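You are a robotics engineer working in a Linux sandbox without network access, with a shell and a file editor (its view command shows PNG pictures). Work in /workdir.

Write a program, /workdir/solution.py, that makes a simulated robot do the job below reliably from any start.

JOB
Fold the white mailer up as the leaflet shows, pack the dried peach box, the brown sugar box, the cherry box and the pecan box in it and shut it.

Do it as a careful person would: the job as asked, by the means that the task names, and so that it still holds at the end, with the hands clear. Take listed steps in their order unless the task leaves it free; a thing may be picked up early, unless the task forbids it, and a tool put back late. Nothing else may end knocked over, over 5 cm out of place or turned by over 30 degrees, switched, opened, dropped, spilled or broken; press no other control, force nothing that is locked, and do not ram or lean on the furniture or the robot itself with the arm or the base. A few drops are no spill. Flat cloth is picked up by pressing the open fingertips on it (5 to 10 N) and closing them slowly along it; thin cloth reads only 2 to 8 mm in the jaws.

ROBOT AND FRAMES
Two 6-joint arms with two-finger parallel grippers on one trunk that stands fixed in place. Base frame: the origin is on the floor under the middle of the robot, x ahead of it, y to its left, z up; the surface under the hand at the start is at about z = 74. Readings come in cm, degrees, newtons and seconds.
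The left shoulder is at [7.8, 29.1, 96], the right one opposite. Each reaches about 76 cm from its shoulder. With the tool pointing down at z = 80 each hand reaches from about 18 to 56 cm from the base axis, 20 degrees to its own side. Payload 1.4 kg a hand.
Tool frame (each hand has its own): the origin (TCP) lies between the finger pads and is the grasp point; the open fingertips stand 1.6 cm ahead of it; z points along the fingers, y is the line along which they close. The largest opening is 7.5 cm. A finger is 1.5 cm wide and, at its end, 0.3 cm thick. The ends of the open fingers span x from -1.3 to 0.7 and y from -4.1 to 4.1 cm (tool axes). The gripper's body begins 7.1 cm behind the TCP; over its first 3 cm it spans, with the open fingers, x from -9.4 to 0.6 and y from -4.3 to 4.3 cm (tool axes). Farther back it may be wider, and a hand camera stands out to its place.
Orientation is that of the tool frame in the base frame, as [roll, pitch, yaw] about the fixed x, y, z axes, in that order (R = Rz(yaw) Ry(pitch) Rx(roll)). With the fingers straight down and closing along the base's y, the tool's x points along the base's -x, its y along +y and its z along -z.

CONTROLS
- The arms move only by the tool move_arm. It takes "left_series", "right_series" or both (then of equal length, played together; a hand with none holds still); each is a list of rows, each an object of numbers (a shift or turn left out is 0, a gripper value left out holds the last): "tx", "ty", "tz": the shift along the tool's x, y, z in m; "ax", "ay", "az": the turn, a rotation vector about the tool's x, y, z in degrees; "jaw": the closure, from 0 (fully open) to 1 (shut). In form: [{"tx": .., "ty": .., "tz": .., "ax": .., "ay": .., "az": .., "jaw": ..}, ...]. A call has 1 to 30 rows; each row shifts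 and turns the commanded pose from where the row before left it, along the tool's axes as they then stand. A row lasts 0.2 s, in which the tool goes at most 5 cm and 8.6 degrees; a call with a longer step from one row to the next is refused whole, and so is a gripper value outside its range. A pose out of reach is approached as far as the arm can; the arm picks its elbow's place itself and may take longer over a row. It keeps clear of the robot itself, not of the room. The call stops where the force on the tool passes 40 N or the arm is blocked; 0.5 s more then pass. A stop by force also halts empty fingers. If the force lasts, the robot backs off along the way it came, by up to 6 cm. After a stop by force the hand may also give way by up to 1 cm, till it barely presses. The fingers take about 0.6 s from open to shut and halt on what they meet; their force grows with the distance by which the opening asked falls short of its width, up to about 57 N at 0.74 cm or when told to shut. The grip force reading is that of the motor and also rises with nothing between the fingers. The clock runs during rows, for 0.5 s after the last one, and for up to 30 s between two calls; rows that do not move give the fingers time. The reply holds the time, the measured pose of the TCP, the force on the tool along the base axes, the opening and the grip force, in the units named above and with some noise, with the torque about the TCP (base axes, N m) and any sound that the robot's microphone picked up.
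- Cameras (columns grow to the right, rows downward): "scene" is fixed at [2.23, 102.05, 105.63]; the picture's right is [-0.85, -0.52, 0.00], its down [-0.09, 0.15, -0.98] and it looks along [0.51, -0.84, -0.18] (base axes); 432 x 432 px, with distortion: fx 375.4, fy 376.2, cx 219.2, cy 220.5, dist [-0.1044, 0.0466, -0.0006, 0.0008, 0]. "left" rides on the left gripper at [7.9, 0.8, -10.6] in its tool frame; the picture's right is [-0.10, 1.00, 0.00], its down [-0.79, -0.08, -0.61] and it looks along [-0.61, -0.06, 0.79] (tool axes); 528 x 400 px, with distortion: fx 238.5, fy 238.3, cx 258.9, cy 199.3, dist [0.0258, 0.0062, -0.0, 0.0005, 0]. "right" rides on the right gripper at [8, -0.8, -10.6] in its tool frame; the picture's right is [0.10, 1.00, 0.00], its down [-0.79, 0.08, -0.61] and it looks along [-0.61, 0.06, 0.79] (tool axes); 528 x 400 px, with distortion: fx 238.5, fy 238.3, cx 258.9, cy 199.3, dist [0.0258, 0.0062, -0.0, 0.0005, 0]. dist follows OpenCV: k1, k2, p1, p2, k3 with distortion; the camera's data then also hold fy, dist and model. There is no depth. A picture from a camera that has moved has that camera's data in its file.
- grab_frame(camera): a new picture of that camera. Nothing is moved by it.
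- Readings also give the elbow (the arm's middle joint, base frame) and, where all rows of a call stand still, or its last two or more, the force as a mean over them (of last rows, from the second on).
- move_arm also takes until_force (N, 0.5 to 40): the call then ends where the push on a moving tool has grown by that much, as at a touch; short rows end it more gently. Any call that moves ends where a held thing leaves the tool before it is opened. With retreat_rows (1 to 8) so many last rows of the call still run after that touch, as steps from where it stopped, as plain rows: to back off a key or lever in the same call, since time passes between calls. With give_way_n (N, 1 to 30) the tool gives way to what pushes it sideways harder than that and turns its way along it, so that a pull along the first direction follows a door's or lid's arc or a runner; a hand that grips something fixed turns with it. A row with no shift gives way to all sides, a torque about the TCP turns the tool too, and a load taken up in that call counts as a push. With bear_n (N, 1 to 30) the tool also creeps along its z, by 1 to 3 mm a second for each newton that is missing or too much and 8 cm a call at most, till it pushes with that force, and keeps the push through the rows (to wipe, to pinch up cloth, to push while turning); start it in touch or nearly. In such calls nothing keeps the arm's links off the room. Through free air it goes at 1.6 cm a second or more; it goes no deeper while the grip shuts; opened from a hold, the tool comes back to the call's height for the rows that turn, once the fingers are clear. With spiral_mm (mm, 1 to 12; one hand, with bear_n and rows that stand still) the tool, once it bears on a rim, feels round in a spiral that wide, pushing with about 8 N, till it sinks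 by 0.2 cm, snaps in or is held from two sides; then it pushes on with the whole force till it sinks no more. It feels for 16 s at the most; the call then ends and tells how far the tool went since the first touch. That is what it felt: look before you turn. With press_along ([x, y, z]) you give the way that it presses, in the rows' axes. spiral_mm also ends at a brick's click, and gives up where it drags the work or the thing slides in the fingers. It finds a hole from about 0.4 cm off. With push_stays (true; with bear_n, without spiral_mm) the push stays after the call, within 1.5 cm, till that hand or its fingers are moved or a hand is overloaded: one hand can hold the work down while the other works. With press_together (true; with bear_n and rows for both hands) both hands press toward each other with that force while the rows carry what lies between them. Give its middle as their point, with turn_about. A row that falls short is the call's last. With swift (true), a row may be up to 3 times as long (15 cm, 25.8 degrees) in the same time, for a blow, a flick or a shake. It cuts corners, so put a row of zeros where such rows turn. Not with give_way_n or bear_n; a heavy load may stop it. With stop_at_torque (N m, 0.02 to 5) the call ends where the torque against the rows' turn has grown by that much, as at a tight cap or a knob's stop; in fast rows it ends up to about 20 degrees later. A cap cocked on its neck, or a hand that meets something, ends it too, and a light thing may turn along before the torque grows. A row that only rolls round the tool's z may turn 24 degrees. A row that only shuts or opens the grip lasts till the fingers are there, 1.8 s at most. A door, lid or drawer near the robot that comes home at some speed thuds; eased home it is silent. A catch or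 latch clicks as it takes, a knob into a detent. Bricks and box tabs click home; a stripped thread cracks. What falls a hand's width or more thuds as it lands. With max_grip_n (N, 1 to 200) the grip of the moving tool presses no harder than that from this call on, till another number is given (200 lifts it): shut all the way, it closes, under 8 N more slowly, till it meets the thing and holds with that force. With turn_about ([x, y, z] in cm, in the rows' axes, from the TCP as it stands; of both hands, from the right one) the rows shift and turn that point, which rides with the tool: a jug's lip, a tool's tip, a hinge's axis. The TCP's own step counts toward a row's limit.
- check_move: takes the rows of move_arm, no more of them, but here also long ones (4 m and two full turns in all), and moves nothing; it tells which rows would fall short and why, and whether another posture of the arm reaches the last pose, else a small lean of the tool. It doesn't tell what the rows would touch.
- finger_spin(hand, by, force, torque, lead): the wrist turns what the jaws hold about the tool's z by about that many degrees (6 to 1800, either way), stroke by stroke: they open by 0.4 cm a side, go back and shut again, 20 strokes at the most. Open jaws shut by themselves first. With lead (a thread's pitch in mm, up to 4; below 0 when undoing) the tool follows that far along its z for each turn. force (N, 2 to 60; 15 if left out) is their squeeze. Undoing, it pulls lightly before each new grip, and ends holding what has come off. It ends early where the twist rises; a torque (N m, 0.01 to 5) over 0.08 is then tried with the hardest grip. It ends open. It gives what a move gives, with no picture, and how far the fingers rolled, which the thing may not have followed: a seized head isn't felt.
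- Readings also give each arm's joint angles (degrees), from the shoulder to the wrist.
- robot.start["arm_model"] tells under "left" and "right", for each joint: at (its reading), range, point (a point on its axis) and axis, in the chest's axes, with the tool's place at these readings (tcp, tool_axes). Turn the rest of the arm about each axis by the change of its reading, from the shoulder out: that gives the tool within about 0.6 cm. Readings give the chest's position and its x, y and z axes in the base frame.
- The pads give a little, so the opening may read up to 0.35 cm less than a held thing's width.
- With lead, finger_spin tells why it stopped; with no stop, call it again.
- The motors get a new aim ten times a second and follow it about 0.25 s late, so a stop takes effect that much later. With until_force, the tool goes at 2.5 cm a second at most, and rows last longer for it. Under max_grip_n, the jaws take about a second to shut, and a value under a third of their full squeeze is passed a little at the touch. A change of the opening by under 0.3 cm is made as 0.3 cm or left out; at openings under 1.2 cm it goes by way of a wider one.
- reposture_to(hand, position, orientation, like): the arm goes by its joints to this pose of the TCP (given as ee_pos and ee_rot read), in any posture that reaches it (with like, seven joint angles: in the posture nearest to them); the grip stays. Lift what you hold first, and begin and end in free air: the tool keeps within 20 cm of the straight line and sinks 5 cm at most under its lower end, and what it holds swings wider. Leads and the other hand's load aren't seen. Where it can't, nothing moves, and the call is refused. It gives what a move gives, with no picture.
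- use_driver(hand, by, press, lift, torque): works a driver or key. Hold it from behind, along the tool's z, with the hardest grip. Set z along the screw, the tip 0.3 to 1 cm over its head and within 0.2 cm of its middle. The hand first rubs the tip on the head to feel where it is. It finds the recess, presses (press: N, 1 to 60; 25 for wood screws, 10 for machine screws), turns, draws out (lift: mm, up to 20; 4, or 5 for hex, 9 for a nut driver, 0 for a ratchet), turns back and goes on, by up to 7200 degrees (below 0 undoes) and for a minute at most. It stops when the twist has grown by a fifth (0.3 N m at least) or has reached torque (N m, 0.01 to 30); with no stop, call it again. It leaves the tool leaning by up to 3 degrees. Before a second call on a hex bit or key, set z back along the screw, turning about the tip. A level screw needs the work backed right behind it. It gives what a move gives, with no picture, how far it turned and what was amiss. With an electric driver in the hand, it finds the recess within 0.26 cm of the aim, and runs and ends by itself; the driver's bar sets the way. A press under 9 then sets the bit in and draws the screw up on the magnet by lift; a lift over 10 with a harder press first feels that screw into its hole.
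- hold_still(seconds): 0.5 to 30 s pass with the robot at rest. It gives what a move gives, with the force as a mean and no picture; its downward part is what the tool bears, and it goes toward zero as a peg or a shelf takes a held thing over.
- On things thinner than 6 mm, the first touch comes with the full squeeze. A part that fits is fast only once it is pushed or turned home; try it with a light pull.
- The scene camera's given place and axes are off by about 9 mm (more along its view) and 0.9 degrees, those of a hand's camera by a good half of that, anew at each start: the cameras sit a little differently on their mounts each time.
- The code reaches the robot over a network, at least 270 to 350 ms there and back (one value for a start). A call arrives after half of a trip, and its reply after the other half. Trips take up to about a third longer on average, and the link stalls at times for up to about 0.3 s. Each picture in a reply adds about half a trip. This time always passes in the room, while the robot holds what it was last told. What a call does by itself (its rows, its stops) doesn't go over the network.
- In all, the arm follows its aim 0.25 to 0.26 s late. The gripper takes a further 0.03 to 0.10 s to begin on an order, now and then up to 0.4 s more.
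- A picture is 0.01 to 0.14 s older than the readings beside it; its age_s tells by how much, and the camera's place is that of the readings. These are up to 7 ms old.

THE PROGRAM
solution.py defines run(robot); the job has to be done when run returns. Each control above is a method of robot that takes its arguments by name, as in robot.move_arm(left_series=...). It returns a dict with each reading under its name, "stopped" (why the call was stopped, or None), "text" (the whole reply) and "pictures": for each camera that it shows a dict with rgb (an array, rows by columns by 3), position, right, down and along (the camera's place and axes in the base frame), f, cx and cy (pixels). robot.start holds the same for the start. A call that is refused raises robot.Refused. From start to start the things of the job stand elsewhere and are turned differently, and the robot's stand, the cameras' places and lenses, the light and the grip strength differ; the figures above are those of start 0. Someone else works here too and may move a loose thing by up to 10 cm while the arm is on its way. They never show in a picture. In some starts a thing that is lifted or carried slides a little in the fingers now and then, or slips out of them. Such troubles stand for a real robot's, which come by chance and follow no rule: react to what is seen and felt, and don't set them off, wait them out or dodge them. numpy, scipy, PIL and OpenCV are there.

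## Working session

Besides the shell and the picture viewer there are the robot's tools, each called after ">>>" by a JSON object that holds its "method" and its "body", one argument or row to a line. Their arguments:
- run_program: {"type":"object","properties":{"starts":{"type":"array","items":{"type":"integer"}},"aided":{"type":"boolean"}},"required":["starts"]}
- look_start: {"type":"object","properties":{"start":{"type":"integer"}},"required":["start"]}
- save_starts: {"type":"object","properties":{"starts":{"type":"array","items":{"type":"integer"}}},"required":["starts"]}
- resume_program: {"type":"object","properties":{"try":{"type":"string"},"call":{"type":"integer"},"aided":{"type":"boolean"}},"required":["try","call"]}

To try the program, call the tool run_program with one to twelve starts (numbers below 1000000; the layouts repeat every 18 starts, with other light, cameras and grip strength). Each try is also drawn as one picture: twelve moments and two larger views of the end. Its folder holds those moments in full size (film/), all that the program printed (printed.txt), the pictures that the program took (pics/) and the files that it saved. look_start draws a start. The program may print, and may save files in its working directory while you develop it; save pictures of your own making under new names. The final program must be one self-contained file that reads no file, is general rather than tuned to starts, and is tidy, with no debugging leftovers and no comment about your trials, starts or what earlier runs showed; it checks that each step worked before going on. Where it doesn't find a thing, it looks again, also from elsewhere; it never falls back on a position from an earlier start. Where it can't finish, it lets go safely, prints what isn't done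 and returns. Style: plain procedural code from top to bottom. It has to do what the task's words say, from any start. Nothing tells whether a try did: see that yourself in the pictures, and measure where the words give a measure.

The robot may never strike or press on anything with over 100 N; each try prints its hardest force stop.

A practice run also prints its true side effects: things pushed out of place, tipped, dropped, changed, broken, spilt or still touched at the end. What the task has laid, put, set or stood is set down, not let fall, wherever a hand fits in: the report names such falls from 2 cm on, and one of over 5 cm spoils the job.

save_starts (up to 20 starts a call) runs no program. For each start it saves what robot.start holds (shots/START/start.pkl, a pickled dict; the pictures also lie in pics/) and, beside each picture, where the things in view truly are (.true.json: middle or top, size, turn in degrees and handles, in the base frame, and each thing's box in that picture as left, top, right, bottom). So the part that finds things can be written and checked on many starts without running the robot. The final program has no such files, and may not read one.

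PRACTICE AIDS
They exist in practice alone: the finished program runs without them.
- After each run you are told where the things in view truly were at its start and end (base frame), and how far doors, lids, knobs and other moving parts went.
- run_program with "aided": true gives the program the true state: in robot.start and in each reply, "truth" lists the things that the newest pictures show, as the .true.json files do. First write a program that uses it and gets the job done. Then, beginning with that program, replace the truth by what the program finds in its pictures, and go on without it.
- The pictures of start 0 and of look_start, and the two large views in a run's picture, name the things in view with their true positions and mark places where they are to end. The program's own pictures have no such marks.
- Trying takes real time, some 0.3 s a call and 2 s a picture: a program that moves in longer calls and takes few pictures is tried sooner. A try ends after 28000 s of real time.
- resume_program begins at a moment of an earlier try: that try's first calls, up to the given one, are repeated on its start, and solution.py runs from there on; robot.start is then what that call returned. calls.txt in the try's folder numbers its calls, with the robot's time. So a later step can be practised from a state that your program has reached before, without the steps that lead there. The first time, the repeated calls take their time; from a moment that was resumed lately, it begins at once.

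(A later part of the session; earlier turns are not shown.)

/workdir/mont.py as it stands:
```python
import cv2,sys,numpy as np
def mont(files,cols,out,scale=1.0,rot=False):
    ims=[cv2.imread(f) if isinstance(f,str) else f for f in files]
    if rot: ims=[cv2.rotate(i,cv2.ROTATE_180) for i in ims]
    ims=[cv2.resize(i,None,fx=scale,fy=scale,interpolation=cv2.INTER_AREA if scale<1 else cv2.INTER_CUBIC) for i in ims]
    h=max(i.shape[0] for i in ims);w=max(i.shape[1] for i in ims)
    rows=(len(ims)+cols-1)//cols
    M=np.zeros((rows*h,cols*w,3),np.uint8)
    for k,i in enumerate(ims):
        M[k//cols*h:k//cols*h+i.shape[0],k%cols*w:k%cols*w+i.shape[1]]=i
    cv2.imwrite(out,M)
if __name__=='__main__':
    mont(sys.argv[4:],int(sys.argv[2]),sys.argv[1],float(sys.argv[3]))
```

```bash
cd /workdir; cat > lib0.py <<'E'
import numpy as np, cv2, pickle
from scipy.spatial.transform import Rotation as Rot
np.set_printoptions(precision=2,suppress=True,linewidth=200)
def rotm(rpy): return Rot.from_euler('xyz',rpy,degrees=True).as_matrix()
def rv(v): return Rot.from_rotvec(v,degrees=True).as_matrix()
def Rx(a): return rv([a,0,0])
def Ry(a): return rv([0,a,0])
def Rz(a): return rv([0,0,a])
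DOWN=np.diag([-1.,1,-1])
def pose(r,h): return np.array(r[h+'_ee_pos'],float),rotm(r[h+'_ee_rot'])
def rows_to(p0,R0,p1,R1,n,jaw=None):
    w=Rot.from_matrix(R0.T@R1).as_rotvec(degrees=True)/n
    rows=[];R=R0
    for i in range(n):
        t=R.T@(np.array(p1)-p0)/n/100
        d=dict(tx=t[0],ty=t[1],tz=t[2],ax=w[0],ay=w[1],az=w[2])
        if jaw is not None: d['jaw']=jaw
        rows.append({k:float(v) for k,v in d.items()}); R=R@rv(w)
    return rows
def nrows(p0,R0,p1,R1,v=3,w=7):
    return int(max(1,np.ceil(np.linalg.norm(np.array(p1)-p0)/v),np.ceil(np.degrees(Rot.from_matrix(R0.T@R1).magnitude())/w)))
E
cat > e1.py <<'E'
def run(robot):
    r=robot.start
    cmd={h:pose(r,h) for h in ('left','right')}
    def go(h,p,R,jaw=None):
        n=nrows(*cmd[h],p,R)
        r=robot.move_arm(**{h+'_series':rows_to(*cmd[h],p,R,n,jaw)})
        cmd[h]=(np.array(p,float),R)
        print('CMD',h,p,Rot.from_matrix(R).as_euler('xyz',degrees=True)); print(r['text']); print(r.keys(), r.get('pictures',{}).keys())
        return r
    go('right',[30,-30,100],DOWN)
    go('left',[35,35,100],Ry(-35)@DOWN)
    r=robot.grab_frame(camera='left'); print(r['text'],r.keys(),r.get('truth'))
    go('left',[48,38,100],Ry(-40)@DOWN)
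    r=robot.grab_frame(camera='left')
    go('left',[55,38,98],Ry(-40)@DOWN)
    r=robot.grab_frame(camera='left')
    go('left',[45,5,105],Ry(10)@DOWN)
    r=robot.grab_frame(camera='left')
    go('left',[45,5,105],Ry(10)@DOWN,1)
    r=robot.grab_frame(camera='left')
    go('left',[30,30,100],DOWN,0)
    print(robot.check_move(left_series=[dict(tx=-0.5)])['text'])
    go('right',[40,-5,105],Ry(10)@DOWN)
    r=robot.grab_frame(camera='right')
    r=robot.grab_frame(camera='scene')
E
cat lib0.py e1.py > solution.py
```

```text
(no output)
```

>>> {"method": "run_program", "body": {
  "starts": [17],
  "aided": true
}}

```text
start 17: the program ran to its end; ended at 21 s after 16 calls; force stops 0; side effects: none; picture: runs/002_start17/film.png
truly, at the start (base frame, cm): white mailer middle [33.7, 5.8, 74.1], turned -90.0 degrees; dried peach box middle [43.2, 41.7, 75.2], turned 36.0 degrees; white mailer inside top [34.1, 5.8, 74.3], turned -90.0 degrees; brown sugar box middle [45.3, -39.0, 75.2], turned 104.0 degrees; cherry box middle [51.1, 27.8, 75.0], turned -132.0 degrees; pecan box middle [61.4, -20.5, 75.0], turned 58.0 degrees; white mailer right wall top middle [33.7, -11.7, 74.1], turned to 0.0 degrees (shut 90.0, open 0.0); white mailer right outer wall middle [33.7, -7.7, 74.1], turned to -0.0 degrees (shut 90.0, open 0.0); white mailer right inner wall middle [33.6, -15.6, 74.1], turned to 0.0 degrees (shut 90.0, open 0.0); white mailer right front ear middle [24.0, -6.4, 74.1], turned to -0.0 degrees (shut 90.0, open 0.0); white mailer right back ear middle [43.3, -6.5, 74.1], turned to 0.0 degrees (shut 90.0, open 0.0); white mailer left outer wall middle [33.8, 19.3, 74.1], turned to 0.0 degrees (shut 90.0, open 0.0); white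 mailer left front ear middle [24.1, 18.1, 74.1], turned to -0.0 degrees (shut 90.0, open 0.0); white mailer front wall middle [24.0, 5.8, 74.1], turned to 0.0 degrees (shut 90.0, open 0.0); white mailer left wall top middle [33.8, 23.3, 74.1], turned to 0.0 degrees (shut 90.0, open 0.0); white mailer left back ear middle [43.5, 18.0, 74.1], turned to 0.0 degrees (shut 90.0, open 0.0)
truly, at the end (base frame, cm): white mailer middle [33.7, 5.8, 74.1], turned -90.0 degrees; dried peach box middle [43.2, 41.7, 75.2], turned 36.0 degrees; white mailer inside top [34.1, 5.8, 74.3], turned -90.0 degrees; brown sugar box middle [45.3, -39.0, 75.2], turned 104.0 degrees; cherry box middle [51.1, 27.8, 75.0], turned -132.0 degrees; pecan box middle [61.4, -20.5, 75.0], turned 58.0 degrees; white mailer left inner wall middle [33.8, 27.2, 74.1], turned to 0.0 degrees (shut 90.0, open 0.0); white mailer left wall top middle [33.8, 23.3, 74.1], turned to 0.0 degrees (shut 90.0, open 0.0); white mailer right inner wall middle [33.6, -15.6, 74.1], turned to 0.0 degrees (shut 90.0, open 0.0); white mailer right wall top middle [33.7, -11.7, 74.1], turned to 0.0 degrees (shut 90.0, open 0.0); white mailer right outer wall middle [33.7, -7.7, 74.1], turned to -0.0 degrees (shut 90.0, open 0.0); white mailer left outer wall middle [33.8, 19.3, 74.1], turned to 0.0 degrees (shut 90.0, open 0.0); white mailer left back ear middle [43.5, 18.0, 74.1], turned to 0.0 degrees (shut 90.0, open 0.0); white mailer right front ear middle [24.0, -6.4, 74.1], turned to -0.0 degrees (shut 90.0, open 0.0); white mailer right back ear middle [43.3, -6.5, 74.1], turned to 0.0 degrees (shut 90.0, open 0.0); mailer leaflet middle [71.0, 35.3, 87.3], turned -89.0 degrees
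truly, parts that move: white mailer right wall top turns from 90 (shut) to 0 (open) degrees: 0 at the start, 0 to 0 on the way, 0 at the end; white mailer right outer wall turns from 90 (shut) to 0 (open) degrees: -0 at the start, -0 to -0 on the way, -0 at the end; white mailer right inner wall turns from 90 (shut) to 0 (open) degrees: 0 at the start, 0 to 0 on the way, 0 at the end; white mailer right front ear turns from 90 (shut) to 0 (open) degrees: -0 at the start, -0 to -0 on the way, -0 at the end; white mailer right back ear turns from 90 (shut) to 0 (open) degrees: 0 at the start, 0 to 0 on the way, 0 at the end; white mailer left outer wall turns from 90 (shut) to 0 (open) degrees: 0 at the start, 0 to 0 on the way, 0 at the end; white mailer left front ear turns from 90 (shut) to 0 (open) degrees: -0 at the start, -0 to -0 on the way, -0 at the end; white mailer front wall turns from 90 (shut) to 0 (open) degrees: 0 at the start, 0 to 0 on the way, 0 at the end
.43, -30.1, 99.77]
right_ee_rot: [-179.8, 0.2, 179.6]
right_wrist_force: [4.7, 0.2, 0.9]
right_wrist_torque: [-0.04, -0.06, -0.07]
right_width: 7.5
right_gripper_force: 0.0
right_joint angles: [-0.2, 3.4, 0.0, 97.0, 79.4, 90.2, 0.2]
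right_elbow: [9.6, -29.99, 122.4]
left joints allow a turn about the tool's z of: [90.0, -150.0]
chest position: [-0.01, -0.0, 96.02]
chest axes: [[1.0, 0.0001, 0.0], [-0.0001, 1.0, 0.0], [0.0, 0.0, 1.0]]
dict_keys(['stopped', 'text', 't', 'left_ee_pos', 'left_ee_rot', 'left_wrist_force', 'left_wrist_torque', 'left_width', 'left_gripper_force', 'left_joint angles', 'left_elbow', 'right_ee_pos', 'right_ee_rot', 'right_wrist_force', 'right_wrist_torque', 'right_width', 'right_gripper_force', 'right_joint angles', 'right_elbow', "left joints allow a turn about the tool's z of", 'chest position', 'chest axes', 'truth', 'pictures']) dict_keys([])
left hand would fall short: row 1 (row 1: the arm can't take that pose from this posture; short by 31.0 cm and 0.0 degrees; no clear posture reaches the last pose from here)
CMD right [40, -5, 105] [180. -10. 180.]
t: 19.9
left_ee_pos: [37.98, 45.88, 90.33]
left_ee_rot: [-179.6, 23.0, -179.2]
left_wrist_force: [5.9, 1.9, 0.8]
left_wrist_torque: [0.02, 0.12, 0.04]
left_width: 7.46
left_gripper_force: 0.0
left_joint angles: [-28.4, 10.8, 0.0, 110.5, 38.2, 79.2, -25.8]
left_elbow: [12.11, 33.3, 121.89]
right_ee_pos: [33.27, -22.07, 101.42]
right_ee_rot: [179.9, -2.2, -179.2]
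right_wrist_force: [-7.8, -3.0, -5.0]
right_wrist_torque: [0.0, -0.08, 0.05]
right_width: 7.5
right_gripper_force: 0.0
right_joint angles: [13.9, 14.4, 0.0, 80.9, 86.8, 89.4, 13.0]
right_elbow: [14.3, -27.9, 121.59]
right hand out of reach, approached as far as the arm can: row 4 (row 4: joint 4 at its end (1 is at the shoulder); short by 1.9 cm and 1.0 degrees)
right joints allow a turn about the tool's z of: [100.0, -140.0]
chest position: [-0.01, -0.0, 96.02]
chest axes: [[1.0, 0.0, 0.0], [0.0, 1.0, 0.0], [0.0, 0.0, 1.0]]
dict_keys(['stopped', 'text', 't', 'left_ee_pos', 'left_ee_rot', 'left_wrist_force', 'left_wrist_torque', 'left_width', 'left_gripper_force', 'left_joint angles', 'left_elbow', 'right_ee_pos', 'right_ee_rot', 'right_wrist_force', 'right_wrist_torque', 'right_width', 'right_gripper_force', 'right_joint angles', 'right_elbow', 'right hand out of reach, approached as far as the arm can', "right joints allow a turn about the tool's z of", 'chest position', 'chest axes', 'truth', 'pictures']) dict_keys([])
```

```bash
cd /workdir; ls -R runs/002_start17; cat runs/002_start17/calls.txt | cut -c1-300; grep -E "CMD|reach|left_ee" runs/002_start17/printed.txt | cut -c1-250
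```

```text
runs/002_start17:
calls.txt
film
film.png
pics
printed.txt
solution.py

runs/002_start17/film:
00_0s.png
01_0s.png
02_7s.png
03_7s.png
04_13s.png
05_13s.png
06_18s.png
07_18s.png
08_21s.png
09_21s.png
10_21s.png
11_21s.png

runs/002_start17/pics:
000_left.json
000_left.png
000_right.json
000_right.png
000_scene.json
000_scene.png
003_left.json
003_left.png
006_left.json
006_left.png
008_left.json
008_left.png
010_left.json
010_left.png
013_left.json
013_left.png
018_right.json
018_right.png
019_scene.json
019_scene.png
1 2.1 s move_arm
2 4.6 s move_arm
3 5.0 s grab_frame
4 7.2 s move_arm
5 7.6 s grab_frame
6 9.3 s move_arm
7 9.7 s grab_frame
8 12.1 s move_arm
9 12.5 s grab_frame
10 14.4 s move_arm
11 14.8 s grab_frame
12 17.8 s move_arm
13 18.2 s check_move
14 19.9 s move_arm
15 20.2 s grab_frame
16 20.8 s grab_frame
CMD right [30, -30, 100] [180.   0. 180.]
left_ee_pos: [30.69, 13.09, 100.71]
left_ee_rot: [-179.2, 0.0, 179.6]
dict_keys(['stopped', 'text', 't', 'left_ee_pos', 'left_ee_rot', 'left_wrist_force', 'left_wrist_torque', 'left_width', 'left_gripper_force', 'left_joint angles', 'left_elbow', 'right_ee_pos', 'right_ee_rot', 'right_wrist_force', 'right_wrist_torque'
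CMD left [35, 35, 100] [180.  35. 180.]
left_ee_pos: [34.36, 35.07, 99.73]
left_ee_rot: [179.9, 32.3, -177.5]
dict_keys(['stopped', 'text', 't', 'left_ee_pos', 'left_ee_rot', 'left_wrist_force', 'left_wrist_torque', 'left_width', 'left_gripper_force', 'left_joint angles', 'left_elbow', 'right_ee_pos', 'right_ee_rot', 'right_wrist_force', 'right_wrist_torque'
CMD left [48, 38, 100] [180.  40. 180.]
left_ee_pos: [47.19, 37.87, 99.63]
left_ee_rot: [180.0, 38.5, -179.5]
dict_keys(['stopped', 'text', 't', 'left_ee_pos', 'left_ee_rot', 'left_wrist_force', 'left_wrist_torque', 'left_width', 'left_gripper_force', 'left_joint angles', 'left_elbow', 'right_ee_pos', 'right_ee_rot', 'right_wrist_force', 'right_wrist_torque'
CMD left [55, 38, 98] [180.  40. 180.]
left_ee_pos: [54.21, 38.04, 98.0]
left_ee_rot: [180.0, 39.5, 179.5]
dict_keys(['stopped', 'text', 't', 'left_ee_pos', 'left_ee_rot', 'left_wrist_force', 'left_wrist_torque', 'left_width', 'left_gripper_force', 'left_joint angles', 'left_elbow', 'right_ee_pos', 'right_ee_rot', 'right_wrist_force', 'right_wrist_torque'
CMD left [45, 5, 105] [180. -10. 180.]
left_ee_pos: [50.13, 20.76, 102.14]
left_ee_rot: [-179.0, 16.3, 179.0]
left hand out of reach, approached as far as the arm can: row 7 (row 7: joint 4 at its end (1 is at the shoulder); short by 2.3 cm and 4.0 degrees)
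dict_keys(['stopped', 'text', 't', 'left_ee_pos', 'left_ee_rot', 'left_wrist_force', 'left_wrist_torque', 'left_width', 'left_gripper_force', 'left_joint angles', 'left_elbow', 'left hand out of reach, approached as far as the arm can', 'right_ee_pos
CMD left [45, 5, 105] [180. -10. 180.]
left_ee_pos: [50.5, 20.69, 102.23]
left_ee_rot: [-179.0, 17.0, 179.7]
dict_keys(['stopped', 'text', 't', 'left_ee_pos', 'left_ee_rot', 'left_wrist_force', 'left_mean force', 'left_wrist_torque', 'left_width', 'left_gripper_force', 'left_joint angles', 'left_elbow', 'right_ee_pos', 'right_ee_rot', 'right_wrist_force', '
CMD left [30, 30, 100] [180.   0. 180.]
left_ee_pos: [37.72, 45.78, 90.41]
left_ee_rot: [-179.7, 21.8, -177.9]
dict_keys(['stopped', 'text', 't', 'left_ee_pos', 'left_ee_rot', 'left_wrist_force', 'left_wrist_torque', 'left_width', 'left_gripper_force', 'left_joint angles', 'left_elbow', 'right_ee_pos', 'right_ee_rot', 'right_wrist_force', 'right_wrist_torque'
left hand would fall short: row 1 (row 1: the arm can't take that pose from this posture; short by 31.0 cm and 0.0 degrees; no clear posture reaches the last pose from here)
CMD right [40, -5, 105] [180. -10. 180.]
left_ee_pos: [37.98, 45.88, 90.33]
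left_ee_rot: [-179.6, 23.0, -179.2]
right hand out of reach, approached as far as the arm can: row 4 (row 4: joint 4 at its end (1 is at the shoulder); short by 1.9 cm and 1.0 degrees)
dict_keys(['stopped', 'text', 't', 'left_ee_pos', 'left_ee_rot', 'left_wrist_force', 'left_wrist_torque', 'left_width', 'left_gripper_force', 'left_joint angles', 'left_elbow', 'right_ee_pos', 'right_ee_rot', 'right_wrist_force', 'right_wrist_torque'
```

View /workdir/runs/002_start17/film.png

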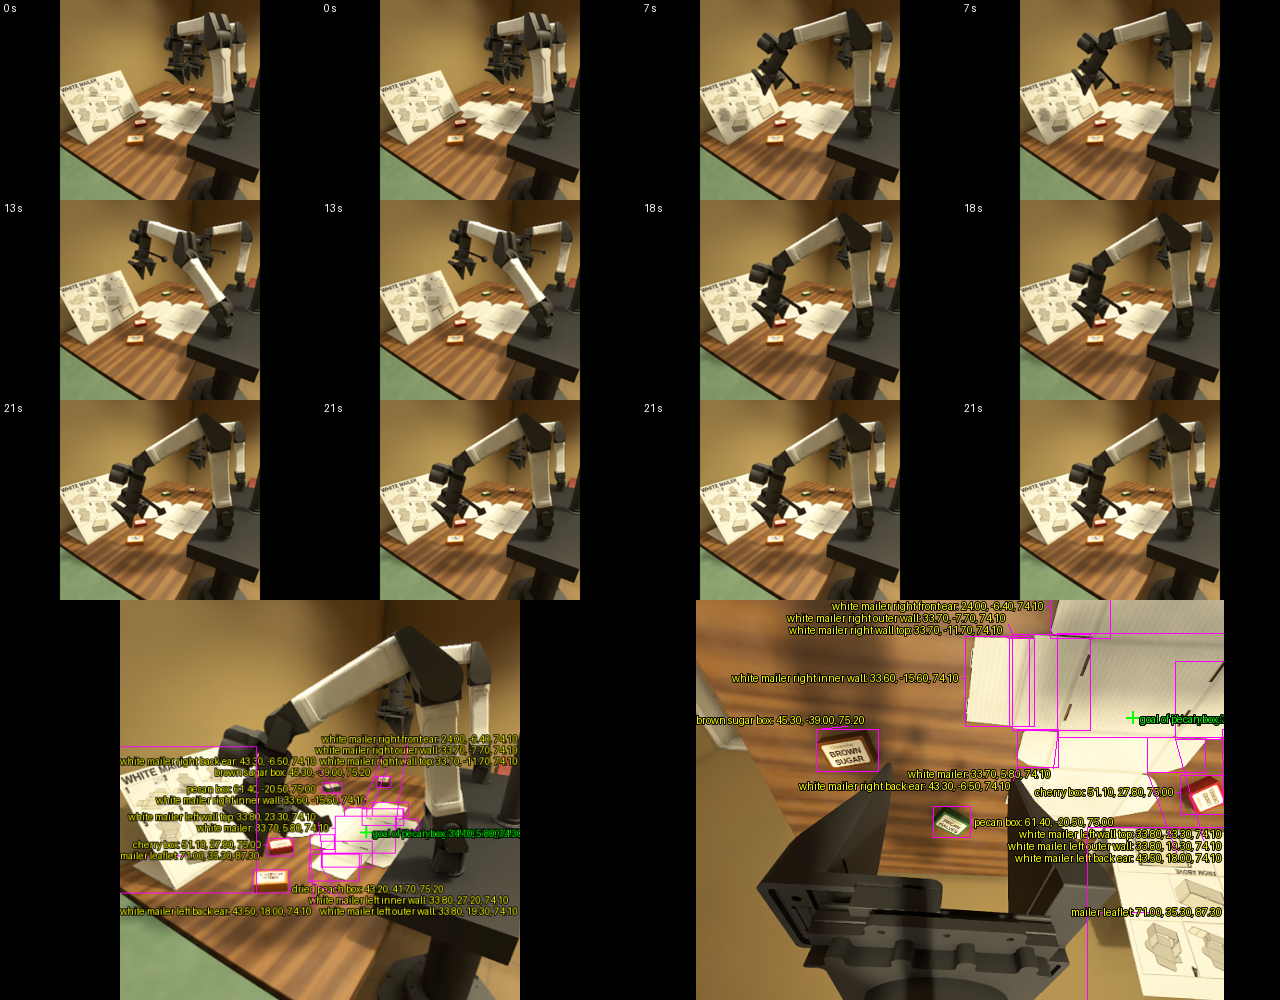

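```bash
cd /workdir; python3 -c "
from mont import *
p='runs/002_start17/pics/'
mont([p+'003_left.png',p+'006_left.png',p+'008_left.png',p+'013_left.png'],2,'v/a.png',1.5,True)"
```

```text
(no output)
```

View /workdir/v/a.png

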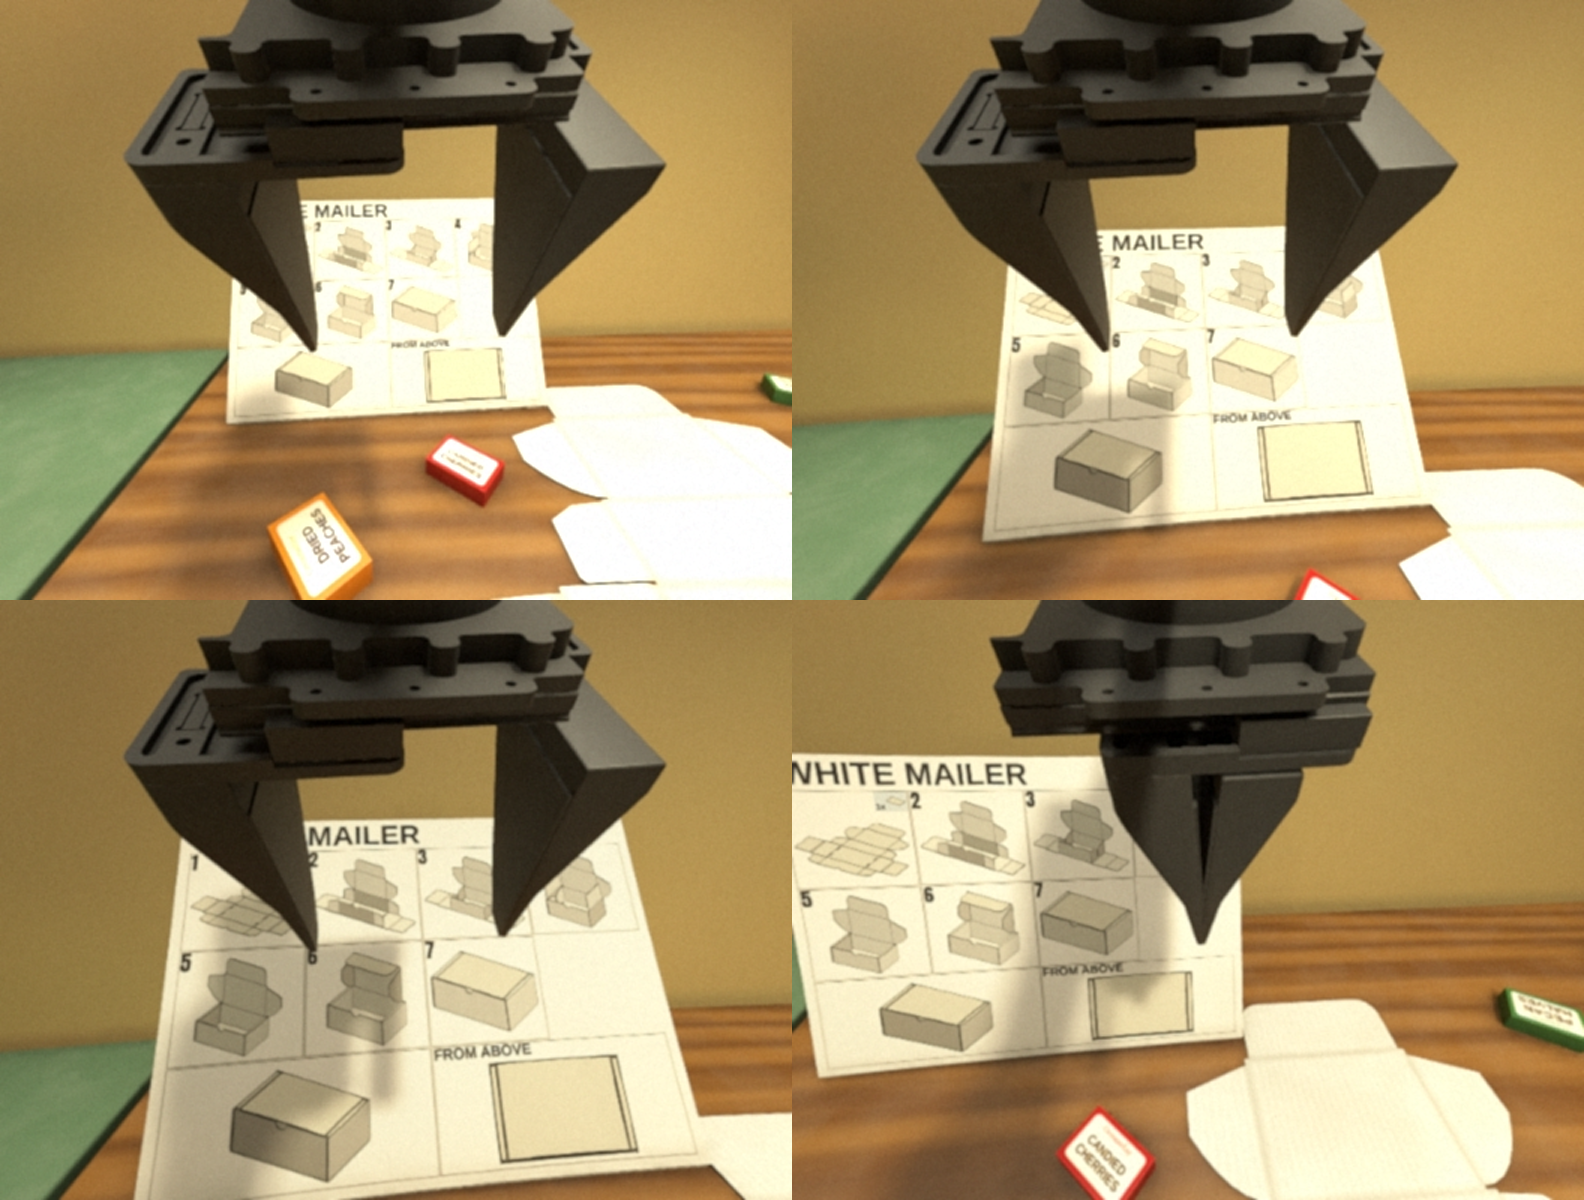

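```bash
cd /workdir; python3 -c "
import cv2
p='runs/002_start17/pics/'
a=cv2.rotate(cv2.imread(p+'008_left.png'),cv2.ROTATE_180)[150:400,100:460]
cv2.imwrite('v/a.png',cv2.resize(a,None,fx=3.5,fy=3.5,interpolation=cv2.INTER_CUBIC))"
```

```text
(no output)
```

View /workdir/v/a.png

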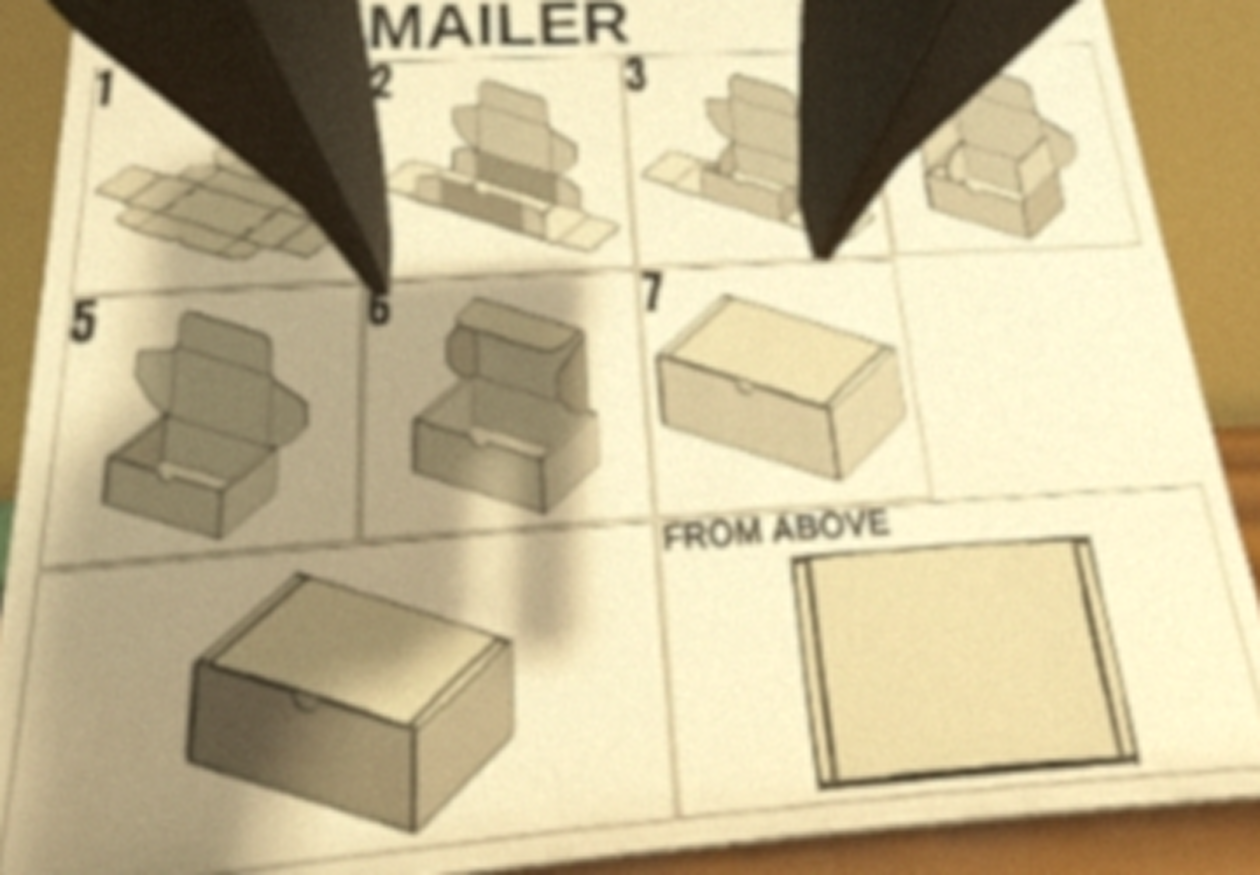

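```bash
cd /workdir; cat > kin.py <<'E'
import numpy as np, cv2, pickle
from scipy.spatial.transform import Rotation as Rot
np.set_printoptions(precision=2,suppress=True,linewidth=200)
def rotm(rpy): return Rot.from_euler('xyz',rpy,degrees=True).as_matrix()
def rv(v): return Rot.from_rotvec(v,degrees=True).as_matrix()
def rvec(R): return Rot.from_matrix(R).as_rotvec(degrees=True)
def Rx(a):
    c,s=np.cos(np.radians(a)),np.sin(np.radians(a)); return np.array([[1,0,0],[0,c,-s],[0,s,c]])
def Ry(a):
    c,s=np.cos(np.radians(a)),np.sin(np.radians(a)); return np.array([[c,0,s],[0,1,0],[-s,0,c]])
def Rz(a):
    c,s=np.cos(np.radians(a)),np.sin(np.radians(a)); return np.array([[c,-s,0],[s,c,0],[0,0,1]])
DOWN=np.diag([-1.,1,-1])
SIDE={'left':1,'right':-1}
def pose(r,h): return np.array(r[h+'_ee_pos'],float),rotm(r[h+'_ee_rot'])
def joints(r,h): return np.array(r[h+'_joint angles'],float)[[0,1,3,4,5,6]]
UPPER,FORE,BEND,WRIST,HAND,CRANK=26.4,25.224,13.76,7.39,16.63,4.45
LIM=np.array([[-148,173],[-88,118],[2,175],[-88,88],[2,178],[-118,118]],float)
def frames(h,q):
    s=SIDE[h]; R1=Rz(-s*q[0]); b=np.array([6,30*s,96.]); p2=b+R1@[2,0,0]
    p3=p2+R1@Ry(q[1])@[0,0,UPPER]; p4=p3+R1@Ry(q[1]+q[2]-BEND)@[0,0,FORE]
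    R4=R1@Ry(q[1]+q[2]+q[3]); p5=p4+R4@[0,0,WRIST]
    R=R4@Rx(-s*(q[4]-90))@Rz(-s*q[5]); p=p5+R@[CRANK,0,HAND]
    pts=np.array([b,p2,p3,p4,p5,p5]); ax=np.array([[0,0,-s],R1[:,1],R1[:,1],R1[:,1],-s*R4[:,0],-s*R[:,2]])
    return p,R,pts,ax
def fk(h,q): return frames(h,q)[:2]
def jac(h,q):
    p,R,pts,ax=frames(h,q); return np.vstack([np.cross(ax,p-pts).T,ax.T])
def ik(h,p,R):
    s=SIDE[h]; w=np.asarray(p)-R@[CRANK,0,HAND]-[6,30*s,96]
    a=np.degrees(np.arctan2(w[1],w[0])); R1=Rz(a); z=R1.T@R[:,2]
    pitch=np.degrees(np.arctan2(z[0],z[2]))%360
    L=Ry(pitch).T@R1.T@R
    roll=np.degrees(np.arctan2(-L[1,2],L[2,2])); spin=np.degrees(np.arctan2(-L[0,1],L[0,0]))
    u=np.hypot(w[0],w[1])-2-WRIST*np.sin(np.radians(pitch)); v=w[2]-WRIST*np.cos(np.radians(pitch))
    c=(u*u+v*v-UPPER**2-FORE**2)/(2*UPPER*FORE); e=np.arccos(np.clip(c,-1,1))
    q2=np.degrees(np.arctan2(u,v)-np.arctan2(FORE*np.sin(e),UPPER+FORE*np.cos(e)))
    q3=np.degrees(e)+BEND
    q=np.array([-s*a,q2,q3,pitch-q2-q3,90-s*roll,-s*spin])
    if c>1: q[2]=-100*(c-1)
    return q
def margin(q): return min((q-LIM[:,0]).min(),(LIM[:,1]-q).min(),q[2]-20)
E
python3 - <<'E'
from kin import *
for s in [0,3,5,12]:
    d=pickle.load(open(f'shots/{s}/start.pkl','rb'))
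    for h in SIDE:
        m=d['arm_model'][h]; q=np.array(m['at'])[[0,1,3,4,5,6]]
        p,R=fk(h,q); p0,R0=pose(d,h)
        print(R.T@(p-np.array(m['tcp'])-[0,0,96]),p-p0,rvec(R.T@R0),ik(h,p0,R0)-q)
E
```

```text
[ 0.05  0.   -0.  ] [-0.06  0.01  0.01] [ 0.02 -0.03  0.03] [-0.02  0.1  -0.09 -0.05 -0.   -0.05]
[ 0.05 -0.   -0.01] [-0.04 -0.    0.02] [0.05 0.01 0.02] [-0.02  0.12 -0.11  0.02  0.03  0.  ]
[ 0.05 -0.   -0.01] [-0.04  0.01  0.02] [-0.04 -0.05 -0.02] [ 0.03  0.05 -0.01 -0.08  0.05  0.05]
[ 0.05 -0.01 -0.01] [-0.08 -0.01  0.03] [-0.02 -0.02 -0.05] [ 0.05  0.15 -0.14 -0.02 -0.03  0.  ]
[ 0.05  0.   -0.01] [-0.06 -0.01  0.01] [-0.01 -0.02  0.01] [ 0.04  0.1  -0.12 -0.01 -0.    0.03]
[ 0.05  0.01 -0.01] [-0.05 -0.    0.01] [-0.04  0.01  0.04] [-0.06  0.08 -0.09 -0.01 -0.04 -0.01]
[ 0.05  0.   -0.01] [-0.05  0.   -0.01] [ 0.01 -0.04  0.05] [ 0.05  0.06 -0.09  0.   -0.04 -0.01]
[ 0.05 -0.   -0.02] [-0.06  0.01  0.03] [ 0.02 -0.03 -0.05] [ 0.05  0.08 -0.06 -0.06  0.01 -0.  ]
```

```bash
cd /workdir; sed -i 's/16.63,4.45/16.64,4.40/' kin.py; cat > dev.py <<'E'
LOG=[]; CMD={}; ST={}
def init(robot):
    ST['robot']=robot; ST['r']=robot.start
    for h in SIDE: CMD[h]=pose(robot.start,h)
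    rec('start',robot.start)
def rec(kind,r,**k):
    d={a:b for a,b in r.items() if a!='pictures'}; d['pictures']=dict(r.get('pictures',{}))
    LOG.append(dict(kind=kind,r=d,cmd=dict(CMD),**k))
def dump(): pickle.dump(LOG,open('log.pkl','wb'))
def row(a,b,jaw=None):
    t=a[1].T@(b[0]-a[0])/100; w=rvec(a[1].T@b[1])
    d=dict(zip(('tx','ty','tz','ax','ay','az'),map(float,[*t,*w])))
    if jaw is not None: d['jaw']=float(jaw)
    return d
def line(a,b,v=3,w=6,n=None):
    a=(np.array(a[0],float),a[1]); b=(np.array(b[0],float),b[1]); r=rvec(a[1].T@b[1])
    n=n or int(max(1,np.ceil(np.linalg.norm(b[0]-a[0])/v),np.ceil(np.linalg.norm(r)/w)))
    return [(a[0]+(b[0]-a[0])*i/n,a[1]@rv(r*i/n)) for i in range(1,n+1)]
def jline(h,a,b):
    qa,qb=ik(h,*a),ik(h,*b); n=1
    while True:
        P=[a]+[fk(h,qa+(qb-qa)*i/n) for i in range(1,n+1)]
        if all(np.linalg.norm(x[0]-y[0])<3.5 and np.linalg.norm(rvec(x[1].T@y[1]))<7.5 for x,y in zip(P,P[1:])): return P[1:]
        n+=1
def play(paths,jaw={},**kw):
    n=max(map(len,paths.values()))
    paths={h:list(P)+[P[-1]]*(n-len(P)) for h,P in paths.items()}
    for h,P in paths.items():
        for x in P:
            if margin(ik(h,*x))<0: dump(); raise Exception(f'reach {h} {x[0]} {ik(h,*x)}')
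    for i in range(0,n,30):
        a={}
        for h,P in paths.items():
            Q=[CMD[h]]+P[i:i+30]; a[h+'_series']=[row(x,y,jaw.get(h)) for x,y in zip(Q,Q[1:])]; CMD[h]=Q[-1]
        r=ST['r']=ST['robot'].move_arm(**a,**kw); rec('move',r)
        if r['stopped'] or 'out of reach' in r['text']: print(len(LOG)-1,'STOP',r['stopped'],[l for l in r['text'].split('\n') if 'reach' in l]); break
    return r
def go(h,p,R,jaw=None,v=3,w=6,**kw): return play({h:line(CMD[h],(p,R),v,w)},{h:jaw},**kw)
def jgo(h,p,R,jaw=None): return play({h:jline(h,CMD[h],(np.array(p,float),R))},{h:jaw})
def grab(c):
    r=ST['robot'].grab_frame(camera=c); rec('grab',r,cam=c,last=LOG[-1].get('last',LOG[-1]['r'])); return r
E
cat > e2.py <<'E'
def run(robot):
    init(robot)
    rng=np.random.default_rng(1)
    T={t['name']:t for t in robot.start['truth']} if isinstance(robot.start['truth'],list) else {t['name']:t for t in robot.start['truth']['things']}
    c=np.array(T['white mailer']['centre'])
    home={h:(np.array([25,48.*SIDE[h],98]),Rz(40*SIDE[h])@DOWN) for h in SIDE}
    for h in SIDE: jgo(h,*home[h],1)
    for h in SIDE:
        k=0
        while k<16:
            p=np.array([rng.uniform(28,58),c[1]+rng.uniform(-22,22),rng.uniform(84,100)])
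            R=Rz(rng.uniform(-180,180))@Ry(rng.uniform(-20,45))@Rx(rng.uniform(-35,35))@DOWN
            cam=p+R@[8,0,-10.6]; d=R@[-.4,0,.9]; hit=cam+d*(74-cam[2])/d[2]
            if margin(ik(h,p,R))<5 or np.linalg.norm(hit[:2]-c[:2]-[6,0])>12 or cam[0]<22: continue
            P=jline(h,CMD[h],(p,R))
            if min(x[0][2] for x in P)<82 or min(x[0][0] for x in P)<24: continue
            play({h:P}); grab(h); k+=1
        jgo(h,*home[h])
    grab('scene')
    dump()
E
cat kin.py dev.py e2.py > solution.py
```

```text
(no output)
```

>>> {"method": "run_program", "body": {
  "starts": [2,11],
  "aided": true
}}

```text
start 2: the program ran to its end; ended at 151 s after 70 calls; force stops 0; side effects: none; picture: runs/003_start2/film.png
truly, at the start (base frame, cm): white mailer middle [39.0, 1.5, 74.1], turned -98.0 degrees; dried peach box middle [56.1, 38.4, 75.2], turned -106.0 degrees; white mailer inside top [39.4, 1.5, 74.3], turned -98.0 degrees; brown sugar box middle [49.1, -33.2, 75.2], turned 78.0 degrees; cherry box middle [35.1, 34.0, 75.0], turned 117.0 degrees; pecan box middle [29.1, -28.4, 75.0], turned 1.0 degrees; white mailer left front ear middle [31.1, 15.0, 74.1], turned to -0.0 degrees (shut 90.0, open 0.0); white mailer right front ear middle [27.8, -9.3, 74.1], turned to -0.0 degrees (shut 90.0, open 0.0); white mailer left outer wall middle [40.9, 14.9, 74.1], turned to 0.0 degrees (shut 90.0, open 0.0); white mailer left wall top middle [41.4, 18.8, 74.1], turned to 0.0 degrees (shut 90.0, open 0.0); white mailer front wall middle [29.4, 2.8, 74.1], turned to 0.0 degrees (shut 90.0, open 0.0); white mailer left inner wall middle [41.9, 22.7, 74.1], turned to 0.0 degrees (shut 90.0, open 0.0); white mailer right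 outer wall middle [37.2, -11.9, 74.1], turned to -0.0 degrees (shut 90.0, open 0.0); white mailer right wall top middle [36.7, -15.8, 74.1], turned to 0.0 degrees (shut 90.0, open 0.0); white mailer right inner wall middle [36.2, -19.7, 74.1], turned to 0.0 degrees (shut 90.0, open 0.0); white mailer left back ear middle [50.3, 12.4, 74.1], turned to 0.0 degrees (shut 90.0, open 0.0)
truly, at the end (base frame, cm): white mailer middle [39.0, 1.5, 74.1], turned -98.0 degrees; dried peach box middle [56.1, 38.4, 75.2], turned -106.0 degrees; white mailer inside top [39.4, 1.5, 74.3], turned -98.0 degrees; brown sugar box middle [49.1, -33.2, 75.2], turned 78.0 degrees; cherry box middle [35.1, 34.0, 75.0], turned 117.0 degrees; pecan box middle [29.1, -28.4, 75.0], turned 1.0 degrees; white mailer right inner wall middle [36.2, -19.7, 74.1], turned to 0.0 degrees (shut 90.0, open 0.0); white mailer left inner wall middle [41.9, 22.7, 74.1], turned to 0.0 degrees (shut 90.0, open 0.0); white mailer left wall top middle [41.4, 18.8, 74.1], turned to 0.0 degrees (shut 90.0, open 0.0); white mailer right wall top middle [36.7, -15.8, 74.1], turned to 0.0 degrees (shut 90.0, open 0.0); white mailer left front ear middle [31.1, 15.0, 74.1], turned to -0.0 degrees (shut 90.0, open 0.0); white mailer left outer wall middle [40.9, 14.9, 74.1], turned to 0.0 degrees (shut 90.0, open 0.0); white mailer right outer wall middle [37.2, -11.9, 74.1], turned to -0.0 degrees (shut 90.0, open 0.0); white mailer right front ear middle [27.8, -9.3, 74.1], turned to -0.0 degrees (shut 90.0, open 0.0)
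truly, parts that move: white mailer left front ear turns from 90 (shut) to 0 (open) degrees: -0 at the start, -0 to -0 on the way, -0 at the end; white mailer right front ear turns from 90 (shut) to 0 (open) degrees: -0 at the start, -0 to -0 on the way, -0 at the end; white mailer left outer wall turns from 90 (shut) to 0 (open) degrees: 0 at the start, 0 to 0 on the way, 0 at the end; white mailer left wall top turns from 90 (shut) to 0 (open) degrees: 0 at the start, 0 to 0 on the way, 0 at the end; white mailer front wall turns from 90 (shut) to 0 (open) degrees: 0 at the start, 0 to 0 on the way, 0 at the end; white mailer left inner wall turns from 90 (shut) to 0 (open) degrees: 0 at the start, 0 to 0 on the way, 0 at the end; white mailer right outer wall turns from 90 (shut) to 0 (open) degrees: -0 at the start, -0 to -0 on the way, -0 at the end; white mailer right wall top turns from 90 (shut) to 0 (open) degrees: 0 at the start, 0 to 0 on the way, 0 at the end

start 11: the program ran to its end; ended at 154 s after 69 calls; force stops 0; side effects: none; picture: runs/003_start11/film.png
truly, at the start (base frame, cm): white mailer middle [37.9, -6.5, 74.1], turned -96.0 degrees; dried peach box middle [35.8, 30.9, 75.2], turned 167.0 degrees; white mailer inside top [38.3, -6.5, 74.3], turned -96.0 degrees; brown sugar box middle [53.1, -36.9, 75.2], turned -61.0 degrees; cherry box middle [50.0, 30.1, 75.0], turned -112.0 degrees; pecan box middle [53.4, -27.7, 75.0], turned -7.0 degrees; white mailer right outer wall middle [36.6, -19.9, 74.1], turned to -0.0 degrees (shut 90.0, open 0.0); white mailer right wall top middle [36.2, -23.9, 74.1], turned to 0.0 degrees (shut 90.0, open 0.0); white mailer right front ear middle [27.1, -17.8, 74.1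], turned to -0.0 degrees (shut 90.0, open 0.0); white mailer right inner wall middle [35.8, -27.8, 74.1], turned to 0.0 degrees (shut 90.0, open 0.0); white mailer right back ear middle [46.3, -19.6, 74.1], turned to 0.0 degrees (shut 90.0, open 0.0); white mailer front wall middle [28.1, -5.5, 74.1], turned to 0.0 degrees (shut 90.0, open 0.0); white mailer back wall middle [47.6, -7.5, 74.1], turned to -0.0 degrees (shut 90.0, open 0.0); white mailer left front ear middle [29.4, 6.6, 74.1], turned to -0.0 degrees (shut 90.0, open 0.0); white mailer right lid wing middle [56.1, -19.8, 74.1], turned to 0.0 degrees (shut 90.0, open 0.0); white mailer left outer wall middle [39.2, 6.9, 74.1], turned to 0.0 degrees (shut 90.0, open 0.0)
truly, at the end (base frame, cm): white mailer middle [37.9, -6.5, 74.1], turned -96.0 degrees; dried peach box middle [35.8, 30.9, 75.2], turned 167.0 degrees; white mailer inside top [38.3, -6.5, 74.3], turned -96.0 degrees; brown sugar box middle [53.1, -36.9, 75.2], turned -61.0 degrees; cherry box middle [50.0, 30.1, 75.0], turned -112.0 degrees; pecan box middle [53.4, -27.7, 75.0], turned -7.0 degrees; white mailer right inner wall middle [35.8, -27.8, 74.1], turned to 0.0 degrees (shut 90.0, open 0.0); white mailer right wall top middle [36.2, -23.9, 74.1], turned to 0.0 degrees (shut 90.0, open 0.0); white mailer right outer wall middle [36.6, -19.9, 74.1], turned to -0.0 degrees (shut 90.0, open 0.0); white mailer right back ear middle [46.3, -19.6, 74.1], turned to 0.0 degrees (shut 90.0, open 0.0); white mailer left inner wall middle [40.0, 14.8, 74.1], turned to 0.0 degrees (shut 90.0, open 0.0)
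truly, parts that move: white mailer right outer wall turns from 90 (shut) to 0 (open) degrees: -0 at the start, -0 to -0 on the way, -0 at the end; white mailer right wall top turns from 90 (shut) to 0 (open) degrees: 0 at the start, 0 to 0 on the way, 0 at the end; white mailer right front ear turns from 90 (shut) to 0 (open) degrees: -0 at the start, -0 to -0 on the way, -0 at the end; white mailer right inner wall turns from 90 (shut) to 0 (open) degrees: 0 at the start, 0 to 0 on the way, 0 at the end; white mailer right back ear turns from 90 (shut) to 0 (open) degrees: 0 at the start, 0 to 0 on the way, 0 at the end; white mailer front wall turns from 90 (shut) to 0 (open) degrees: 0 at the start, 0 to 0 on the way, 0 at the end; white mailer back wall turns from 90 (shut) to 0 (open) degrees: -0 at the start, -0 to -0 on the way, -0 at the end; white mailer left front ear turns from 90 (shut) to 0 (open) degrees: -0 at the start, -0 to -0 on the way, -0 at the end
```

```bash
cd /workdir; ls runs runs/*start2; python3 -c "
from mont import *
import glob
f=sorted(glob.glob('runs/*start2/pics/*t.png'))[2:]
mont(f[::2],4,'v/a.png',0.7,True)"
```

```text
runs:
002_start17
003_start11
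003_start2

runs/003_start2:
calls.txt
film
film.png
log.pkl
pics
printed.txt
solution.py
```

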